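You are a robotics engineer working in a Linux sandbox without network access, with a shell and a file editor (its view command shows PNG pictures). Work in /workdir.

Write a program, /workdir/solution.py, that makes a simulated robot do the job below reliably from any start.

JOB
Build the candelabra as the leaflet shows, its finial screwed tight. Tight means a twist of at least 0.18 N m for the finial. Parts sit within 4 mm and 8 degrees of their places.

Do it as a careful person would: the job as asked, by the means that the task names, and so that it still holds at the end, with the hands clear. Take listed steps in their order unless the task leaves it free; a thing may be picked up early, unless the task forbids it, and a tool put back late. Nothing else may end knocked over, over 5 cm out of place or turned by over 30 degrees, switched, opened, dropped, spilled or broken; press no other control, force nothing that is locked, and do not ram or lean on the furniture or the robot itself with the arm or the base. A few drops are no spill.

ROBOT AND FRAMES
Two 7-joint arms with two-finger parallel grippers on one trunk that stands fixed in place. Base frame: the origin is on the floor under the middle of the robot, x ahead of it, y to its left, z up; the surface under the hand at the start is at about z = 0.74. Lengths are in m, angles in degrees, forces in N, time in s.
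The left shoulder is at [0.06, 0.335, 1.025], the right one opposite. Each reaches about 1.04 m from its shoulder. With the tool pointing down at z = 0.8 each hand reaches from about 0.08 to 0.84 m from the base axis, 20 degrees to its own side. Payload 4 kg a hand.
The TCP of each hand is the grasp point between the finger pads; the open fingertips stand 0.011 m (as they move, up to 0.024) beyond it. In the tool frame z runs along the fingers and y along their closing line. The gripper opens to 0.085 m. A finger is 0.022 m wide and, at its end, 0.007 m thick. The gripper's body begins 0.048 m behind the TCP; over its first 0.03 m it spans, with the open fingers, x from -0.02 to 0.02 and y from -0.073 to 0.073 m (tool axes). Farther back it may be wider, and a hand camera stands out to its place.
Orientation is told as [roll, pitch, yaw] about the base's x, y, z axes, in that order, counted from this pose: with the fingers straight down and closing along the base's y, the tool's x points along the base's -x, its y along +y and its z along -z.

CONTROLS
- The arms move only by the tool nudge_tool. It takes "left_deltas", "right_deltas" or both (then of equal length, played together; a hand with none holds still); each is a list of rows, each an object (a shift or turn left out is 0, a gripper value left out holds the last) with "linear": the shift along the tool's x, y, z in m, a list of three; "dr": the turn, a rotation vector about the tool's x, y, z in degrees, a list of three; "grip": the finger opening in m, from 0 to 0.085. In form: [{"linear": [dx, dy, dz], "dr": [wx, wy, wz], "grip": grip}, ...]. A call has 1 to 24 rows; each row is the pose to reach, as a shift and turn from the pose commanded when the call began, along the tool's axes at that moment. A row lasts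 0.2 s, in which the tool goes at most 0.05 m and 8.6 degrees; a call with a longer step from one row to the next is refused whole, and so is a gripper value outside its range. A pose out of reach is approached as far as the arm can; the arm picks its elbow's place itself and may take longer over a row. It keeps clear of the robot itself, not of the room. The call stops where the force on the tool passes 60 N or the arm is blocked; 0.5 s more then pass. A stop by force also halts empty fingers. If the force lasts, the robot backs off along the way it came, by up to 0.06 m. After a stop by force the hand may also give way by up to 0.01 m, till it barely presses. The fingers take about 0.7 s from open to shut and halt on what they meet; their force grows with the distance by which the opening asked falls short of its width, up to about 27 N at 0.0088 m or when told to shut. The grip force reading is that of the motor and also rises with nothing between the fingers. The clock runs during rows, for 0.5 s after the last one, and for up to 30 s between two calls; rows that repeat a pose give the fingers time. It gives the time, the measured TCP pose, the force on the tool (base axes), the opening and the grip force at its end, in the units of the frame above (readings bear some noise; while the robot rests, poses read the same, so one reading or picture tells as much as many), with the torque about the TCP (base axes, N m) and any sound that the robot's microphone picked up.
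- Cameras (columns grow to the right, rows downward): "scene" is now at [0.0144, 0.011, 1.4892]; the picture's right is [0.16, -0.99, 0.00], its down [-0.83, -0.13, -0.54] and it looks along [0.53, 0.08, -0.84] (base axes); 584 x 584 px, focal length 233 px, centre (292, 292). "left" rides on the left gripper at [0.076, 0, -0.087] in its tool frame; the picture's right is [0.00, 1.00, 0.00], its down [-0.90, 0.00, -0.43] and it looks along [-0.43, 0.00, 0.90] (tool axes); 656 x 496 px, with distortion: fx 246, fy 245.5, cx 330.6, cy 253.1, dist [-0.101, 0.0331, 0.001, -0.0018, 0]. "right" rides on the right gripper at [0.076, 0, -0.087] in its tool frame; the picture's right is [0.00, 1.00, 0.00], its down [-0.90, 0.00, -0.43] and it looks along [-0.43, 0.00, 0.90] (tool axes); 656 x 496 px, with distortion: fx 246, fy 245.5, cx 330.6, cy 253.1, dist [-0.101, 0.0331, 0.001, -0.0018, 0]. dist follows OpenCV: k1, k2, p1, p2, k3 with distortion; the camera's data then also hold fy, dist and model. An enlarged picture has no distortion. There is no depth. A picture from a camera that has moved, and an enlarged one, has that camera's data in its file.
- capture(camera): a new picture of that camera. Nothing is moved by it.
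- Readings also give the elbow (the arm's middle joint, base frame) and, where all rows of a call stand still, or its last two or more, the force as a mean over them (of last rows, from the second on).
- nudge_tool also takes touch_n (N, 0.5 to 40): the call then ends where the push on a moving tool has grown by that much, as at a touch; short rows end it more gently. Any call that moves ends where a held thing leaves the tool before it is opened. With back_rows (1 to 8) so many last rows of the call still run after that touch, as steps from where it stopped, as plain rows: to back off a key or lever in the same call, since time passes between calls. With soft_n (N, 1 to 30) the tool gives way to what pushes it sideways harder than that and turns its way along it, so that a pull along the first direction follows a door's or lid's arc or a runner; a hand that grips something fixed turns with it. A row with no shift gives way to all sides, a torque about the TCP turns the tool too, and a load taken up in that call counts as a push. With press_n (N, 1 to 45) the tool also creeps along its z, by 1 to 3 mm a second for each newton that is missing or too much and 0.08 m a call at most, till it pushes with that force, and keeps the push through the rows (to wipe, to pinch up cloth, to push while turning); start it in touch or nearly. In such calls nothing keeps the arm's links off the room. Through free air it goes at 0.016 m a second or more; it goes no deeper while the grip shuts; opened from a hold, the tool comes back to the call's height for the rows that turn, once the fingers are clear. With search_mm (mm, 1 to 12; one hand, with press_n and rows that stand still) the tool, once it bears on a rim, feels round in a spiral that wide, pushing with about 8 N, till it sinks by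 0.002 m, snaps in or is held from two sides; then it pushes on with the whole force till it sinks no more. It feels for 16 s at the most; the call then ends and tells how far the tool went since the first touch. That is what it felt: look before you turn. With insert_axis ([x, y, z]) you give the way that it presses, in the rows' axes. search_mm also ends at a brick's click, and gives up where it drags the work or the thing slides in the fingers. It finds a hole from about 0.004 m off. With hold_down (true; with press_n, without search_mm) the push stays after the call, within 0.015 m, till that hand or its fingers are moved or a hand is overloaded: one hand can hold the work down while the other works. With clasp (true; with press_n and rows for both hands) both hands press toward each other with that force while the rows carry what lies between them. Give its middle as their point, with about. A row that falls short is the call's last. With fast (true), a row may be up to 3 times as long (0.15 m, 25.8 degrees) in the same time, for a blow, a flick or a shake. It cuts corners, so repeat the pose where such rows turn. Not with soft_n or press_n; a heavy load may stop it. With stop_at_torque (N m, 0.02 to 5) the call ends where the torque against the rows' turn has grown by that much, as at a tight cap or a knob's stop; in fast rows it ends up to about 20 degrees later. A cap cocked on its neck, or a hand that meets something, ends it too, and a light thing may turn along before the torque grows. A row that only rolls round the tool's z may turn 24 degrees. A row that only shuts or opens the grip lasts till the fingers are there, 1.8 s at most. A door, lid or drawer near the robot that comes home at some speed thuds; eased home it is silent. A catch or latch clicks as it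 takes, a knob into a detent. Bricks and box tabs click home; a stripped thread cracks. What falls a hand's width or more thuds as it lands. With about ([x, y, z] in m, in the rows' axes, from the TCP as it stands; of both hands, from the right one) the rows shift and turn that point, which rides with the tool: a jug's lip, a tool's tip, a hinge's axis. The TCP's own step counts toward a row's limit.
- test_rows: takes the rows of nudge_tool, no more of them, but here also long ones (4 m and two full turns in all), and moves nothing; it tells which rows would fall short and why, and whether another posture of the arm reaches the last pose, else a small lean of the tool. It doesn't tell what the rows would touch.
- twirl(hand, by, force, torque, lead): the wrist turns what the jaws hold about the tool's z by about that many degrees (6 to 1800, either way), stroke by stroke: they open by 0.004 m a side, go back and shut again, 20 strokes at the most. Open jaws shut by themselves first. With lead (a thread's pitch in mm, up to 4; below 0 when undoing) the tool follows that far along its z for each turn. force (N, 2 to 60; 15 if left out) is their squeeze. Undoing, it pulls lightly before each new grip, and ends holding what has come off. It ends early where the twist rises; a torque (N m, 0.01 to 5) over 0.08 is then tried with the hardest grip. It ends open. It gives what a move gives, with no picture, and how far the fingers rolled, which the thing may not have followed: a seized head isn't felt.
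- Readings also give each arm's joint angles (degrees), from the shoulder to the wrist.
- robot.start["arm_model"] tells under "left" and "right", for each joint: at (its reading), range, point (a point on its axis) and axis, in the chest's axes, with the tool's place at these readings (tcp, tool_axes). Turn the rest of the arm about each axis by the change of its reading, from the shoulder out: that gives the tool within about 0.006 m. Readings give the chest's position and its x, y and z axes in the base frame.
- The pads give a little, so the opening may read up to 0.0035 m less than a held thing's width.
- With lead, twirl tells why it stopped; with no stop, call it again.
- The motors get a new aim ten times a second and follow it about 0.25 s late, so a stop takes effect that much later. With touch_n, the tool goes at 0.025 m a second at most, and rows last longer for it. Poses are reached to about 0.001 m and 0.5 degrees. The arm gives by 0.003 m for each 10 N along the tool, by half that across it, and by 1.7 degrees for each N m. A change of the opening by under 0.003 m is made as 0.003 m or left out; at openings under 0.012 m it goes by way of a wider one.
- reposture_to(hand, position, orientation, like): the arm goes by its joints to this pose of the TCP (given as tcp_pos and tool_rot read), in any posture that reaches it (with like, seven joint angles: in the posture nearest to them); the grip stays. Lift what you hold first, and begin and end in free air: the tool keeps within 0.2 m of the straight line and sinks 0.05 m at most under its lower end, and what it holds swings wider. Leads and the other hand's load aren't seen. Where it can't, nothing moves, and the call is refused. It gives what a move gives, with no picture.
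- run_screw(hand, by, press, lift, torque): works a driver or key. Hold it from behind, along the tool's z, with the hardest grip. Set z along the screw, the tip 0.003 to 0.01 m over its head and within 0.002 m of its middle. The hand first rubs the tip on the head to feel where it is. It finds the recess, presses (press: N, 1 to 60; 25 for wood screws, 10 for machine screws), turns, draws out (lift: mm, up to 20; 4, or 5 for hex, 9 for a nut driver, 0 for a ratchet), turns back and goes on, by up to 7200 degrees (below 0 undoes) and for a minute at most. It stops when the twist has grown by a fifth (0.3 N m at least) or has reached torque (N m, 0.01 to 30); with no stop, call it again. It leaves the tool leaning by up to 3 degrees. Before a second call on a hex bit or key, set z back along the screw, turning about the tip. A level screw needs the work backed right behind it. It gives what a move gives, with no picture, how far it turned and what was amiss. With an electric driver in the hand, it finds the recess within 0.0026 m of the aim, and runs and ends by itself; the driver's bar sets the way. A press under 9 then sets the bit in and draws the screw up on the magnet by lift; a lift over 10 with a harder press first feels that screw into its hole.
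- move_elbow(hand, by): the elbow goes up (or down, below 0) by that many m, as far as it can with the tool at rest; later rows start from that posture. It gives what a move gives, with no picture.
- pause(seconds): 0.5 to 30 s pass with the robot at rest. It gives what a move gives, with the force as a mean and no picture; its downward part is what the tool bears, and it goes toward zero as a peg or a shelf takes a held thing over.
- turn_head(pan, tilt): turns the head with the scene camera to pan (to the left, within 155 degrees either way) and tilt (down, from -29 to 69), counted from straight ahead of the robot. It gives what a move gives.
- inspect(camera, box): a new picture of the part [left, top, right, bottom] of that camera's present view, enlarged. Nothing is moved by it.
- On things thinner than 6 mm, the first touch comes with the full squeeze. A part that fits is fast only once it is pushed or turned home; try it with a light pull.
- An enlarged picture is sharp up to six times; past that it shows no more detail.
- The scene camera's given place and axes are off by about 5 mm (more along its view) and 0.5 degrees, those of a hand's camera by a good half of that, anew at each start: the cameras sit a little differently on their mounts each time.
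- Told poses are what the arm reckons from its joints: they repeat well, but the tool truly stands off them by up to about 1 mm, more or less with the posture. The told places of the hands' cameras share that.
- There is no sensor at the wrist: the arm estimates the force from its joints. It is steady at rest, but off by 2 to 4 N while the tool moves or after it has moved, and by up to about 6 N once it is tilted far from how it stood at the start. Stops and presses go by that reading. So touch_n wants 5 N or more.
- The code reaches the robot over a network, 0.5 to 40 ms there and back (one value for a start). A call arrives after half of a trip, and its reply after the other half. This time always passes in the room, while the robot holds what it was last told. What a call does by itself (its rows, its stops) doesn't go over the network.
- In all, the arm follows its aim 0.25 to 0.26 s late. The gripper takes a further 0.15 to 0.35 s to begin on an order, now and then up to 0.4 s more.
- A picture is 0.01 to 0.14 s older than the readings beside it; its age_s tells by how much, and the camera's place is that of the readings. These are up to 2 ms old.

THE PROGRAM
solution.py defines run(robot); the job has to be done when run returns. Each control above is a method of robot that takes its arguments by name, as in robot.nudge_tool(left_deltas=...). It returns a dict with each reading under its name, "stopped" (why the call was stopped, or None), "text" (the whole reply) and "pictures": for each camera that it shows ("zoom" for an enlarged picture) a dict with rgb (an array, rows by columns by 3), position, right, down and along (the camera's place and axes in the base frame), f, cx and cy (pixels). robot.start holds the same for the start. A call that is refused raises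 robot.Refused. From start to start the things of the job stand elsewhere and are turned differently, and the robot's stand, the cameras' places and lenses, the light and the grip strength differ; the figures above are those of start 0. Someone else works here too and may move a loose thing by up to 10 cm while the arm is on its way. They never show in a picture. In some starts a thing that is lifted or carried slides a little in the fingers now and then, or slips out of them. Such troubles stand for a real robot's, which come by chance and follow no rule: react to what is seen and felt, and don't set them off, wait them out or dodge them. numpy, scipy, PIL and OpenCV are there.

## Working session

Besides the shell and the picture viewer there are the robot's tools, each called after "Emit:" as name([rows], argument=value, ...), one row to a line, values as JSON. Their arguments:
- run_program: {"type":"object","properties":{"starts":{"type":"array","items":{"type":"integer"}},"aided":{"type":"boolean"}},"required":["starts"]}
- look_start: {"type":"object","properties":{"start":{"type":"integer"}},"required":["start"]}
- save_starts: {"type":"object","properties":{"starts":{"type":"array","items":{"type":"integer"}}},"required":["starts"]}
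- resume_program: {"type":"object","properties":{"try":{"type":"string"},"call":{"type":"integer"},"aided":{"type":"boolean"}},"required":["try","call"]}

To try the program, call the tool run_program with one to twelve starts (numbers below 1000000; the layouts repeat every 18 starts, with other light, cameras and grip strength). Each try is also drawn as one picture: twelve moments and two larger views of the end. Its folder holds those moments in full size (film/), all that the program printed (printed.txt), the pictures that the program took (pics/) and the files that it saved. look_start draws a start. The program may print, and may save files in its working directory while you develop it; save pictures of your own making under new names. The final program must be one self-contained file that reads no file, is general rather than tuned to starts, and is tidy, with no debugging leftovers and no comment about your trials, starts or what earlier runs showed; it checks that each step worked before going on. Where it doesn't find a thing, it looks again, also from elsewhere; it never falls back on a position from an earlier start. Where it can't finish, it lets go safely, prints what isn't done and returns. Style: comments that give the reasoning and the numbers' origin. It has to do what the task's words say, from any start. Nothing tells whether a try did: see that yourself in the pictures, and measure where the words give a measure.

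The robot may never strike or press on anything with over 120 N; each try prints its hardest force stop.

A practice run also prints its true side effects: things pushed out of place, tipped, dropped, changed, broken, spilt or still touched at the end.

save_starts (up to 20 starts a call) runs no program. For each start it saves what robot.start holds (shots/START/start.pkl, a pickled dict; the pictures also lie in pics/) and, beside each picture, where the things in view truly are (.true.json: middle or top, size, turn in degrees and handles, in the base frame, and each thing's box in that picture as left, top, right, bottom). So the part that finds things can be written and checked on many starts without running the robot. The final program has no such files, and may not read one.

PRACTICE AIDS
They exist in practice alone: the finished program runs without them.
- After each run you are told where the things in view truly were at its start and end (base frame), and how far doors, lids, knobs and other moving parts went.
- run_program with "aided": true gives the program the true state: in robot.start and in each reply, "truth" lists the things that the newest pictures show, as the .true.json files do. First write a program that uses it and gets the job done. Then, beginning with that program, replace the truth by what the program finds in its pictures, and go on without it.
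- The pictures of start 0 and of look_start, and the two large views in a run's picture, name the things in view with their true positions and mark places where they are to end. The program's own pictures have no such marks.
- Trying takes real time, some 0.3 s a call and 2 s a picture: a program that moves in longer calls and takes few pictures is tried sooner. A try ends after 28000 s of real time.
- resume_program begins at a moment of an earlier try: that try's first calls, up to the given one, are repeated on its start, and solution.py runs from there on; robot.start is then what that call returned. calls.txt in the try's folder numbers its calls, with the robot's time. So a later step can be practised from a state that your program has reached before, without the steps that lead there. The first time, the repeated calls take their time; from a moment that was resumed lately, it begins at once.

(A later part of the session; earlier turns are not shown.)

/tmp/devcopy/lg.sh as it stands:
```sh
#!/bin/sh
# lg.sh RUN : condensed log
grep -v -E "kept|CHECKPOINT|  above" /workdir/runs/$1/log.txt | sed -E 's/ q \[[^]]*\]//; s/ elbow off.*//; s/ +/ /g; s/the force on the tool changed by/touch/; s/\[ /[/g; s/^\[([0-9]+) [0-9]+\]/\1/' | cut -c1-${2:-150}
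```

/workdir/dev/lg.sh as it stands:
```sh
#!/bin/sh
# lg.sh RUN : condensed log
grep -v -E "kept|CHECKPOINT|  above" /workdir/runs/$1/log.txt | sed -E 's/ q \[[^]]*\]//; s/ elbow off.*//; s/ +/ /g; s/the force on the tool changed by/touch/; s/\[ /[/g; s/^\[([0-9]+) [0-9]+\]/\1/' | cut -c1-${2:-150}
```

Emit:
run_program(starts=[45,47,48,49,50,51,52,53])

```text
start 45: the program ran to its end; ended at 980 s after 530 calls; force stops 0; side effects: none; picture: runs/031_start45/film.png
truly, at the start (base frame, m): candelabra foot middle [0.606, 0.048, 0.814], turned 89.0 degrees; crystal ball middle [0.384, 0.34, 0.765], turned 168.0 degrees; arm hub middle [0.46, 0.162, 0.753], turned -125.0 degrees; candle arm middle [0.677, -0.129, 0.768], turned 110.0 degrees; drip dish middle [0.669, 0.295, 0.749], turned 121.0 degrees; taper candle middle [0.425, 0.41, 0.81], turned -90.0 degrees; candle arm middle [0.465, -0.287, 0.772], turned 86.0 degrees; drip dish middle [0.457, 0.535, 0.749], turned -19.0 degrees; taper candle middle [0.483, 0.41, 0.81], turned -90.0 degrees; candle arm middle [0.449, -0.042, 0.768], turned 40.0 degrees; drip dish middle [0.55, 0.286, 0.749], turned -149.0 degrees; taper candle middle [0.541, 0.41, 0.81], turned -90.0 degrees; candle arm middle [0.573, -0.212, 0.758], turned 65.0 degrees; drip dish middle [0.781, 0.102, 0.749], turned -10.0 degrees; taper candle middle [0.599, 0.41, 0.81], turned -90.0 degrees; finial middle [0.793, 0.338, 0.753], turned -142.0 degrees
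truly, at the end (base frame, m): candelabra foot middle [0.606, 0.048, 0.814], turned 89.0 degrees; crystal ball middle [0.607, 0.047, 0.825], turned 135.0 degrees; arm hub middle [0.606, 0.048, 0.863], turned -145.0 degrees; candle arm middle [0.547, 0.008, 0.885], turned -145.0 degrees; drip dish middle [0.544, 0.139, 0.898], turned 111.0 degrees; taper candle middle [0.67, -0.045, 0.958], turned -93.0 degrees; candle arm middle [0.647, -0.011, 0.885], turned -55.0 degrees; drip dish middle [0.669, -0.043, 0.898], turned 82.0 degrees; taper candle middle [0.7, 0.111, 0.958], turned -40.0 degrees; candle arm middle [0.566, 0.107, 0.885], turned 125.0 degrees; drip dish middle [0.514, -0.015, 0.898], turned 176.0 degrees; taper candle middle [0.543, 0.141, 0.958], turned -120.0 degrees; candle arm middle [0.665, 0.089, 0.885], turned 35.0 degrees; drip dish middle [0.698, 0.112, 0.898], turned -17.0 degrees; taper candle middle [0.513, -0.015, 0.958], turned -141.0 degrees; finial middle [0.606, 0.048, 0.906], turned -63.0 degrees
Looking again: the fingers didn't close on the dish
The candelabra is built.

start 47: the program ran to its end; ended at 862 s after 457 calls; force stops 0; side effects: none; picture: runs/031_start47/film.png
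truly, at the start (base frame, m): candelabra foot middle [0.579, 0.073, 0.814], turned 126.0 degrees; crystal ball middle [0.432, 0.173, 0.765], turned -169.0 degrees; arm hub middle [0.504, 0.31, 0.753], turned 102.0 degrees; candle arm middle [0.352, -0.156, 0.768], turned -107.0 degrees; drip dish middle [0.409, 0.368, 0.749], turned 71.0 degrees; taper candle middle [0.425, 0.46, 0.81], turned -90.0 degrees; candle arm middle [0.389, 0.06, 0.768], turned 132.0 degrees; drip dish middle [0.423, 0.554, 0.749], turned 115.0 degrees; taper candle middle [0.483, 0.46, 0.81], turned -90.0 degrees; candle arm middle [0.468, -0.181, 0.777], turned 155.0 degrees; drip dish middle [0.682, 0.337, 0.749], turned -30.0 degrees; taper candle middle [0.541, 0.46, 0.81], turned -90.0 degrees; candle arm middle [0.655, -0.15, 0.769], turned -1.0 degrees; drip dish middle [0.573, 0.578, 0.749], turned -49.0 degrees; taper candle middle [0.599, 0.46, 0.81], turned -90.0 degrees; finial middle [0.635, 0.225, 0.753], turned 124.0 degrees
truly, at the end (base frame, m): candelabra foot middle [0.579, 0.073, 0.814], turned 126.0 degrees; crystal ball middle [0.579, 0.073, 0.825], turned -146.0 degrees; arm hub middle [0.579, 0.073, 0.863], turned 119.0 degrees; candle arm middle [0.613, 0.01, 0.885], turned -61.0 degrees; drip dish middle [0.482, 0.019, 0.898], turned 42.0 degrees; taper candle middle [0.678, 0.127, 0.958], turned -113.0 degrees; candle arm middle [0.544, 0.136, 0.885], turned 119.0 degrees; drip dish middle [0.633, -0.024, 0.898], turned 99.0 degrees; taper candle middle [0.634, -0.026, 0.958], turned -57.0 degrees; candle arm middle [0.516, 0.039, 0.885], turned -151.0 degrees; drip dish middle [0.526, 0.17, 0.898], turned -55.0 degrees; taper candle middle [0.524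, 0.172, 0.958], turned -128.0 degrees; candle arm middle [0.642, 0.107, 0.885], turned 29.0 degrees; drip dish middle [0.676, 0.126, 0.898], turned -86.0 degrees; taper candle middle [0.48, 0.019, 0.958], turned -134.0 degrees; finial middle [0.579, 0.073, 0.906], turned -152.0 degrees
The candelabra is built.

start 48: the program ran to its end; ended at 1064 s after 586 calls; force stops 0; side effects: none; picture: runs/031_start48/film.png
truly, at the start (base frame, m): candelabra foot middle [0.679, 0.036, 0.814], turned -90.0 degrees; crystal ball middle [0.674, 0.195, 0.765], turned 10.0 degrees; arm hub middle [0.586, 0.531, 0.753], turned -113.0 degrees; candle arm middle [0.523, 0.051, 0.768], turned 89.0 degrees; drip dish middle [0.766, 0.263, 0.749], turned -7.0 degrees; taper candle middle [0.475, 0.41, 0.81], turned -90.0 degrees; candle arm middle [0.463, -0.248, 0.773], turned 4.0 degrees; drip dish middle [0.589, 0.2, 0.749], turned 55.0 degrees; taper candle middle [0.533, 0.41, 0.81], turned -90.0 degrees; candle arm middle [0.71, -0.159, 0.768], turned -87.0 degrees; drip dish middle [0.458, 0.32, 0.749], turned 131.0 degrees; taper candle middle [0.591, 0.41, 0.81], turned -90.0 degrees; candle arm middle [0.482, -0.068, 0.768], turned 165.0 degrees; drip dish middle [0.74, 0.455, 0.749], turned -172.0 degrees; taper candle middle [0.649, 0.41, 0.81], turned -90.0 degrees; finial middle [0.481, 0.23, 0.753], turned -153.0 degrees
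truly, at the end (base frame, m): candelabra foot middle [0.636, 0.061, 0.814], turned -90.0 degrees; crystal ball middle [0.636, 0.062, 0.825], turned 15.0 degrees; arm hub middle [0.636, 0.062, 0.863], turned -145.0 degrees; candle arm middle [0.595, 0.12, 0.885], turned 125.0 degrees; drip dish middle [0.545, -0.002, 0.898], turned -41.0 degrees; taper candle middle [0.701, -0.031, 0.958], turned -93.0 degrees; candle arm middle [0.695, 0.103, 0.885], turned 35.0 degrees; drip dish middle [0.572, 0.153, 0.898], turned 55.0 degrees; taper candle middle [0.729, 0.126, 0.958], turned -178.0 degrees; candle arm middle [0.677, 0.003, 0.885], turned -55.0 degrees; drip dish middle [0.727, 0.125, 0.898], turned 87.0 degrees; taper candle middle [0.571, 0.154, 0.958], turned -109.0 degrees; candle arm middle [0.578, 0.02, 0.885], turned -145.0 degrees; drip dish middle [0.7, -0.03, 0.898], turned 179.0 degrees; taper candle middle [0.544, -0.003, 0.958], turned -129.0 degrees; finial middle [0.636, 0.061, 0.906], turned -149.0 degrees
The candelabra is built.

start 49: the program ran to its end; ended at 882 s after 472 calls; force stops 0; side effects: none; picture: runs/031_start49/film.png
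truly, at the start (base frame, m): candelabra foot middle [0.385, -0.026, 0.814], turned 59.0 degrees; crystal ball middle [0.567, -0.068, 0.765], turned -50.0 degrees; arm hub middle [0.563, 0.088, 0.753], turned -100.0 degrees; candle arm middle [0.418, -0.282, 0.769], turned 158.0 degrees; drip dish middle [0.398, 0.153, 0.749], turned -4.0 degrees; taper candle middle [0.498, 0.226, 0.81], turned -85.0 degrees; candle arm middle [0.516, -0.306, 0.778], turned -93.0 degrees; drip dish middle [0.312, 0.327, 0.749], turned 97.0 degrees; taper candle middle [0.556, 0.231, 0.81], turned -85.0 degrees; candle arm middle [0.602, -0.172, 0.768], turned -150.0 degrees; drip dish middle [0.674, -0.033, 0.749], turned 106.0 degrees; taper candle middle [0.614, 0.237, 0.81], turned -85.0 degrees; candle arm middle [0.583, -0.356, 0.757], turned -31.0 degrees; drip dish middle [0.412, 0.306, 0.749], turned 153.0 degrees; taper candle middle [0.671, 0.242, 0.81], turned -85.0 degrees; finial middle [0.652, 0.295, 0.753], turned 171.0 degrees
truly, at the end (base frame, m): candelabra foot middle [0.385, -0.026, 0.814], turned 59.0 degrees; crystal ball middle [0.385, -0.026, 0.825], turned -106.0 degrees; arm hub middle [0.384, -0.026, 0.863], turned -146.0 degrees; candle arm middle [0.325, -0.066, 0.885], turned -146.0 degrees; drip dish middle [0.323, 0.066, 0.898], turned 3.0 degrees; taper candle middle [0.478, 0.036, 0.958], turned -109.0 degrees; candle arm middle [0.344, 0.033, 0.885], turned 124.0 degrees; drip dish middle [0.292, -0.089, 0.898], turned 32.0 degrees; taper candle middle [0.447, -0.12, 0.958], turned -117.0 degrees; candle arm middle [0.424, -0.086, 0.885], turned -56.0 degrees; drip dish middle [0.478, 0.036, 0.898], turned 119.0 degrees; taper candle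 middle [0.32, 0.067, 0.958], turned -122.0 degrees; candle arm middle [0.444, 0.013, 0.885], turned 34.0 degrees; drip dish middle [0.447, -0.12, 0.898], turned 115.0 degrees; taper candle middle [0.29, -0.089, 0.958], turned -137.0 degrees; finial middle [0.385, -0.026, 0.906], turned -178.0 degrees
The candelabra is built.

start 50: the program ran to its end; ended at 1075 s after 467 calls; force stops 0; side effects: none; picture: runs/031_start50/film.png
truly, at the start (base frame, m): candelabra foot middle [0.567, 0.099, 0.814], turned -136.0 degrees; crystal ball middle [0.483, 0.325, 0.765], turned 23.0 degrees; arm hub middle [0.609, 0.313, 0.753], turned -85.0 degrees; candle arm middle [0.493, -0.226, 0.769], turned -107.0 degrees; drip dish middle [0.429, 0.429, 0.749], turned -84.0 degrees; taper candle middle [0.515, 0.487, 0.81], turned -90.0 degrees; candle arm middle [0.56, -0.122, 0.778], turned -86.0 degrees; drip dish middle [0.576, 0.402, 0.749], turned -104.0 degrees; taper candle middle [0.573, 0.487, 0.81], turned -90.0 degrees; candle arm middle [0.668, -0.168, 0.772], turned 45.0 degrees; drip dish middle [0.694, 0.374, 0.749], turned -21.0 degrees; taper candle middle [0.631, 0.486, 0.81], turned -90.0 degrees; candle arm middle [0.78, 0.115, 0.768], turned -56.0 degrees; drip dish middle [0.7, 0.279, 0.749], turned -79.0 degrees; taper candle middle [0.689, 0.486, 0.81], turned -90.0 degrees; finial middle [0.771, 0.223, 0.753], turned -77.0 degrees
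truly, at the end (base frame, m): candelabra foot middle [0.567, 0.099, 0.814], turned -137.0 degrees; crystal ball middle [0.567, 0.099, 0.825], turned 69.0 degrees; arm hub middle [0.567, 0.099, 0.863], turned -78.0 degrees; candle arm middle [0.637, 0.115, 0.885], turned 12.0 degrees; drip dish middle [0.676, 0.123, 0.898], turned -113.0 degrees; taper candle middle [0.677, 0.124, 0.958], turned -120.0 degrees; candle arm middle [0.498, 0.084, 0.885], turned -168.0 degrees; drip dish middle [0.459, 0.074, 0.898], turned -143.0 degrees; taper candle middle [0.543, 0.21, 0.958], turned -116.0 degrees; candle arm middle [0.552, 0.169, 0.885], turned 102.0 degrees; drip dish middle [0.592, -0.009, 0.898], turned -59.0 degrees; taper candle middle [0.458, 0.075, 0.958], turned -137.0 degrees; candle arm middle [0.583, 0.03, 0.885], turned -78.0 degrees; drip dish middle [0.544, 0.209, 0.898], turned -88.0 degrees; taper candle middle [0.592, -0.01, 0.958], turned -149.0 degrees; finial middle [0.567, 0.099, 0.906], turned -155.0 degrees
Looking again: the finial isn't tight
The candelabra is built.

start 51: the program ran to its end; ended at 967 s after 536 calls; force stops 0; side effects: none; picture: runs/031_start51/film.png
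truly, at the start (base frame, m): candelabra foot middle [0.612, 0.04, 0.814], turned -67.0 degrees; crystal ball middle [0.527, 0.197, 0.765], turned -100.0 degrees; arm hub middle [0.686, 0.214, 0.753], turned -151.0 degrees; candle arm middle [0.444, 0.057, 0.768], turned -67.0 degrees; drip dish middle [0.706, 0.494, 0.749], turned 170.0 degrees; taper candle middle [0.475, 0.41, 0.81], turned -90.0 degrees; candle arm middle [0.428, -0.257, 0.769], turned -166.0 degrees; drip dish middle [0.423, 0.269, 0.749], turned -99.0 degrees; taper candle middle [0.533, 0.41, 0.81], turned -90.0 degrees; candle arm middle [0.724, -0.133, 0.768], turned -93.0 degrees; drip dish middle [0.793, 0.116, 0.749], turned -119.0 degrees; taper candle middle [0.591, 0.41, 0.81], turned -90.0 degrees; candle arm middle [0.584, -0.245, 0.773], turned -167.0 degrees; drip dish middle [0.657, 0.313, 0.749], turned -28.0 degrees; taper candle middle [0.649, 0.41, 0.81], turned -90.0 degrees; finial middle [0.791, 0.427, 0.753], turned -83.0 degrees
truly, at the end (base frame, m): candelabra foot middle [0.612, 0.04, 0.814], turned -67.0 degrees; crystal ball middle [0.613, 0.039, 0.825], turned -76.0 degrees; arm hub middle [0.613, 0.039, 0.863], turned -146.0 degrees; candle arm middle [0.553, 0.0, 0.885], turned -146.0 degrees; drip dish middle [0.674, -0.054, 0.898], turned 121.0 degrees; taper candle middle [0.675, -0.055, 0.958], turned -101.0 degrees; candle arm middle [0.672, 0.079, 0.885], turned 34.0 degrees; drip dish middle [0.705, 0.1, 0.898], turned -121.0 degrees; taper candle middle [0.707, 0.102, 0.958], turned -173.0 degrees; candle arm middle [0.652, -0.02, 0.885], turned -56.0 degrees; drip dish middle [0.551, 0.131, 0.898], turned -145.0 degrees; taper candle middle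 [0.518, -0.023, 0.958], turned -131.0 degrees; candle arm middle [0.573, 0.099, 0.885], turned 124.0 degrees; drip dish middle [0.52, -0.023, 0.898], turned -72.0 degrees; taper candle middle [0.55, 0.133, 0.958], turned -122.0 degrees; finial middle [0.612, 0.04, 0.906], turned -71.0 degrees
Looking again: the right hand didn't arrive: stopped in row 2 (right hand): the held thing left the tool; the commanded pose is now the measured one
The candelabra is built.

start 52: the program ran to its end; ended at 916 s after 492 calls; force stops 0; side effects: none; picture: runs/031_start52/film.png
truly, at the start (base frame, m): candelabra foot middle [0.544, -0.022, 0.814], turned -99.0 degrees; crystal ball middle [0.495, 0.434, 0.765], turned -88.0 degrees; arm hub middle [0.552, 0.167, 0.753], turned 14.0 degrees; candle arm middle [0.456, -0.398, 0.768], turned -29.0 degrees; drip dish middle [0.41, 0.256, 0.749], turned -79.0 degrees; taper candle middle [0.419, 0.352, 0.81], turned -92.0 degrees; candle arm middle [0.697, -0.175, 0.768], turned 91.0 degrees; drip dish middle [0.673, 0.478, 0.749], turned 13.0 degrees; taper candle middle [0.477, 0.35, 0.81], turned -92.0 degrees; candle arm middle [0.54, -0.306, 0.753], turned 165.0 degrees; drip dish middle [0.66, 0.249, 0.749], turned -28.0 degrees; taper candle middle [0.535, 0.347, 0.81], turned -92.0 degrees; candle arm middle [0.731, 0.106, 0.768], turned 149.0 degrees; drip dish middle [0.772, 0.346, 0.749], turned 174.0 degrees; taper candle middle [0.593, 0.345, 0.81], turned -92.0 degrees; finial middle [0.414, -0.023, 0.753], turned -28.0 degrees
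truly, at the end (base frame, m): candelabra foot middle [0.544, -0.022, 0.814], turned -99.0 degrees; crystal ball middle [0.544, -0.022, 0.825], turned -15.0 degrees; arm hub middle [0.544, -0.022, 0.863], turned -41.0 degrees; candle arm middle [0.598, -0.069, 0.885], turned -41.0 degrees; drip dish middle [0.628, -0.095, 0.898], turned -116.0 degrees; taper candle middle [0.629, -0.096, 0.958], turned -104.0 degrees; candle arm middle [0.49, 0.025, 0.885], turned 139.0 degrees; drip dish middle [0.618, 0.063, 0.898], turned -27.0 degrees; taper candle middle [0.47, -0.107, 0.958], turned -132.0 degrees; candle arm middle [0.497, -0.076, 0.885], turned -131.0 degrees; drip dish middle [0.461, 0.051, 0.898], turned -50.0 degrees; taper candle middle [0.618, 0.063, 0.958], turned -111.0 degrees; candle arm middle [0.591, 0.032, 0.885], turned 49.0 degrees; drip dish middle [0.471, -0.106, 0.898], turned 130.0 degrees; taper candle middle [0.459, 0.052, 0.958], turned -131.0 degrees; finial middle [0.544, -0.022, 0.906], turned -87.0 degrees
Looking again: the left hand didn't arrive: stopped in row 10 (left hand): the force on the tool changed by as much as was asked; the commanded pose now lies on the row's line, as far along as the tool got
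The candelabra is built.

start 53: the program ran to its end; ended at 917 s after 497 calls; force stops 0; side effects: none; picture: runs/031_start53/film.png
truly, at the start (base frame, m): candelabra foot middle [0.498, 0.071, 0.814], turned -93.0 degrees; crystal ball middle [0.71, 0.11, 0.765], turned 24.0 degrees; arm hub middle [0.424, 0.196, 0.753], turned -84.0 degrees; candle arm middle [0.643, -0.091, 0.768], turned 91.0 degrees; drip dish middle [0.323, 0.276, 0.749], turned 171.0 degrees; taper candle middle [0.459, 0.407, 0.81], turned -92.0 degrees; candle arm middle [0.35, -0.239, 0.777], turned 25.0 degrees; drip dish middle [0.581, 0.293, 0.749], turned -63.0 degrees; taper candle middle [0.517, 0.405, 0.81], turned -92.0 degrees; candle arm middle [0.531, -0.087, 0.768], turned 0.0 degrees; drip dish middle [0.338, 0.39, 0.749], turned -83.0 degrees; taper candle middle [0.575, 0.402, 0.81], turned -92.0 degrees; candle arm middle [0.379, -0.036, 0.768], turned -91.0 degrees; drip dish middle [0.7, 0.232, 0.749], turned 179.0 degrees; taper candle middle [0.633, 0.4, 0.81], turned -92.0 degrees; finial middle [0.606, 0.197, 0.753], turned 174.0 degrees
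truly, at the end (base frame, m): candelabra foot middle [0.498, 0.071, 0.814], turned -93.0 degrees; crystal ball middle [0.499, 0.071, 0.825], turned 14.0 degrees; arm hub middle [0.499, 0.071, 0.863], turned -81.0 degrees; candle arm middle [0.428, 0.06, 0.885], turned -171.0 degrees; drip dish middle [0.389, 0.054, 0.898], turned 119.0 degrees; taper candle middle [0.516, -0.041, 0.958], turned -140.0 degrees; candle arm middle [0.569, 0.082, 0.885], turned 9.0 degrees; drip dish middle [0.609, 0.087, 0.898], turned -81.0 degrees; taper candle middle [0.61, 0.088, 0.958], turned -124.0 degrees; candle arm middle [0.488, 0.141, 0.885], turned 99.0 degrees; drip dish middle [0.516, -0.039, 0.898], turned -110.0 degrees; taper candle middle [0.481, 0.182, 0.958], turned -118.0 degrees; candle arm middle [0.51, 0.0, 0.885], turned -81.0 degrees; drip dish middle [0.482, 0.18, 0.898], turned 170.0 degrees; taper candle middle [0.387, 0.053, 0.958], turned -144.0 degrees; finial middle [0.498, 0.071, 0.906], turned -144.0 degrees
Looking again: the right hand didn't arrive: stopped in row 3 (right hand): the held thing left the tool; the commanded pose is now the measured one
The candelabra is built.
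```

```bash
cd /workdir; cat /tmp/drybatch.txt | awk '{printf "%s:%s/%s/%s ", $1,$3,$5,$7}'; echo; pgrep -fc dry.py; for s in 45 47 48 49 50 51 52 53; do echo -n "== $s "; dev/lg.sh 031_start$s 130 | grep -E "SETBACK|SLID|UNTANGLE|miss|TWIRL|after rocking" | sed -E 's/the twist at the wrist rose to the torque asked for/TQ/; s/ \[[^]]*\]$//; s/TWIRL//; s/: 2 stopped.*//' | tr '\n' ';'; echo; done; dev/lg.sh 031_start52 150 | grep -B6 -A1 "TROUBLE"; grep TWIRL runs/031_start50/log.txt
```

```text
25:16/16/0 26:16/20/0 27:16/17/0 28:16/17/0 29:16/17/0 31:16/17/0 32:16/19/0 34:16/18/0 36:16/16/0 37:16/20/0 38:16/20/0 40:16/21/0 39:16/21/0 42:16/17/0 41:16/20/0 43:16/20/0 44:16/18/0 47:16/17/0 46:16/18/0 50:16/17/0 49:16/19/0 52:16/17/0 54:16/16/0 55:3/2/14 56:16/18/0 57:16/19/0 58:16/24/0 59:16/20/0 60:16/17/0 61:16/17/0 62:16/17/0 63:16/19/0 64:16/16/0 65:16/17/0 67:16/19/0 68:16/17/0 70:16/18/0 72:16/17/0 73:16/18/0 74:16/18/0 75:16/16/0 76:16/23/0 77:16/19/0 78:16/17/0 79:16/18/0 80:16/20/0 81:16/18/0 83:16/16/0 82:16/19/0 85:16/19/0 86:16/19/0 88:16/18/0 90:16/18/0 91:16/18/0 92:16/18/0 93:16/18/0 94:16/24/0 95:16/21/0 multiprocessing.pool.RemoteTraceback::// """:// Traceback:recent/last):/ File:line/in/ result:(True,/**kwds))/ ~~~~^^^^^^^^^^^^^^^:// File:line/in/ return:// File:line/in/ def:dry(s)// ~~~^^^:// File:line/in/ j=Dry(r);:if/else/if ~~~^^^^^^:// KeyError::// """:// :// The:exception/the/cause :// Traceback:recent/last):/ File:line/in/ with:as/p.map(f,[int(a)/a ~~~~~^^^^^^^^^^^^^^^^^^^^^^^^^^^^^^^^^^^^^^^^^^^^^^^^^^^:// File:line/in/ return:iterable,/chunksize).get()/ ~~~~~~~~~~~~~~~~~~~~~~~~~~~~~~~~~~~~~~~~~~~~~~~~~~~~~~~^^:// File:line/in/ raise:// KeyError::// 
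0
== 45 319  900.0 None;379  710.0 None;444  553.0 TQ;456  0.0 TQ;468  last 1.0 TQ ;667 after rocking -1.6;
== 47 292  870.0 None;351  720.0 None;417  579.0 TQ;429  1.0 TQ;441  last 8.0 TQ ;555 after rocking -0.4;
== 48 287  1000.0 None;347  710.0 None;400  476.0 TQ;412  2.0 TQ;422  last 90.0 None : 2;627 SLID 4.6 6.2;683 after rocking 0.5;
== 49 274  1020.0 None;346  900.0 None;384  245.0 TQ;396  1.0 TQ;405  last 90.0 None : 2;590 after rocking -0.5;
== 50 255  890.0 None;327  900.0 None;381  392.0 TQ;428  195.0 TQ;480  485.0 TQ;540  501.0 None;602  307.0 None;664  28.0 TQ;672  last 90.0 None : 2;
== 51 206 miss [-0.4 -0.2 -0.2] 0.0 roll -39;408  920.0 None;468  720.0 None;530  541.0 TQ;542  1.0 TQ;552  last 90.0 None : 2;860 SLID 11.0 1.2;
== 52 2 UNTANGLE roll 174;150 miss [2.4 -2. 10.3] 1.0 roll 81;350  1010.0 None;409  720.0 None;461  450.0 TQ;472  2.0 TQ;482  last 90.0 None : 2;
== 53 148 miss [-0.6 0.1 -0.4] 0.1 roll -5;264 SLID 7.3 1.7;355  860.0 None;428  900.0 None;481  419.0 TQ;494  16.0 TQ;503  last 90.0 None : 2;510 UNTANGLE roll 165;556 after rocking -1.9;637 after rocking 1.7;
136 lowered [0.3 0.1 -0.1] None [-0.9, 0.4, 0.8] roll 83
140 seated ball [0.4 0.1 -0.4] 0.1 q 0.83 
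140 plan hub left tilt 0 0 roll 82 43 open 0.078 0.078 cost 0.35 to [0.544 -0.022 0.85 ] True rise 0.008
145 locate hub [-1.1 -2.7 -1.6] at [0.5515 0.1664 0.7517] tilt 0.1 q 0.69 merit 0.55
145 plan hub left tilt 0 0 roll 81 43 open 0.078 0.078 cost 0.39 to [0.544 -0.022 0.85 ] True rise 0.008
150 miss [2.4 -2. 10.3] 1.0 roll 81
150 TROUBLE the left hand didn't arrive: stopped in row 10 (left hand): touch as much as was asked; the commanded pose now lies on the row's line, as 
157 found leaflet [([0.871, -0.283, 0.877], 0.45)]
[255 36] TWIRL 890.0 None [0.567  0.0994 0.9233]
[327 36] TWIRL 900.0 None [0.5666 0.0995 0.9204]
[381 36] TWIRL 392.0 the twist at the wrist rose to the torque asked for [0.5672 0.099  0.9191]
[428 36] TWIRL 195.0 the twist at the wrist rose to the torque asked for [0.5673 0.0995 0.919 ]
[480 36] TWIRL 485.0 the twist at the wrist rose to the torque asked for [0.5671 0.0993 0.9192]
[540 36] TWIRL 501.0 None [0.5644 0.1001 0.9196]
[602 36] TWIRL 307.0 None [0.5665 0.0992 0.9195]
[664 56] TWIRL 28.0 the twist at the wrist rose to the torque asked for [0.5663 0.0999 0.9191]
[672 56] TWIRL last 90.0 None : 2
```

```bash
cd /workdir; ls; ls dev dev/src; wc -l dev/src/*; cat dev/mk.sh
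```

```text
__pycache__
dev
pics
runs
shots
solution.py
start0
dev:
a1.py
a2.py
dbg.py
dry.py
e1.py
e2.py
e3.py
e4.py
e5.py
e6.py
e7.py
ed.py
f1.py
f2.py
f3.py
fix0_left.npy
fix0_left_b.npy
fix0_right.npy
fix0_right_b.npy
fix14_left_b.npy
fix14_right_b.npy
fix5_left_b.npy
fix5_right_b.npy
h1.py
h2.py
h3.py
h4.py
k1.py
layouts.pkl
lg.sh
mk.sh
mklay.py
mont.py
mos.py
rect.py
shapefit.py
src
t1.py
t10.py
t11.py
t12.py
t13.py
t2.py
t3.py
t4.py
t5.py
t6.py
t7.py
t8.py
t9.py
tools.py
x0.py
x1.py

dev/src:
10_geometry.py
20_shapes.py
25_gripper.py
30_vision.py
40_search.py
50_hand.py
60_plan.py
70_bench.py
80_job.py
95_dev.py
    87 dev/src/10_geometry.py
   130 dev/src/20_shapes.py
    44 dev/src/25_gripper.py
   198 dev/src/30_vision.py
   206 dev/src/40_search.py
   247 dev/src/50_hand.py
   279 dev/src/60_plan.py
   288 dev/src/70_bench.py
   608 dev/src/80_job.py
    72 dev/src/95_dev.py
  2159 total
#!/bin/sh
# mk.sh [RUN CALL] : development build, optionally with a saved state
cd /workdir/dev; cat src/*.py > ../solution.py
if [ -n "$1" ]; then python3 -c "
import base64;s=open('../solution.py').read()
open('../solution.py','w').write(s.replace('#STATE','STATE='+repr(base64.b64encode(open('../runs/$1/state$2.pkl','rb').read()))))"; fi
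python3 -m py_compile ../solution.py && wc -l ../solution.py
```

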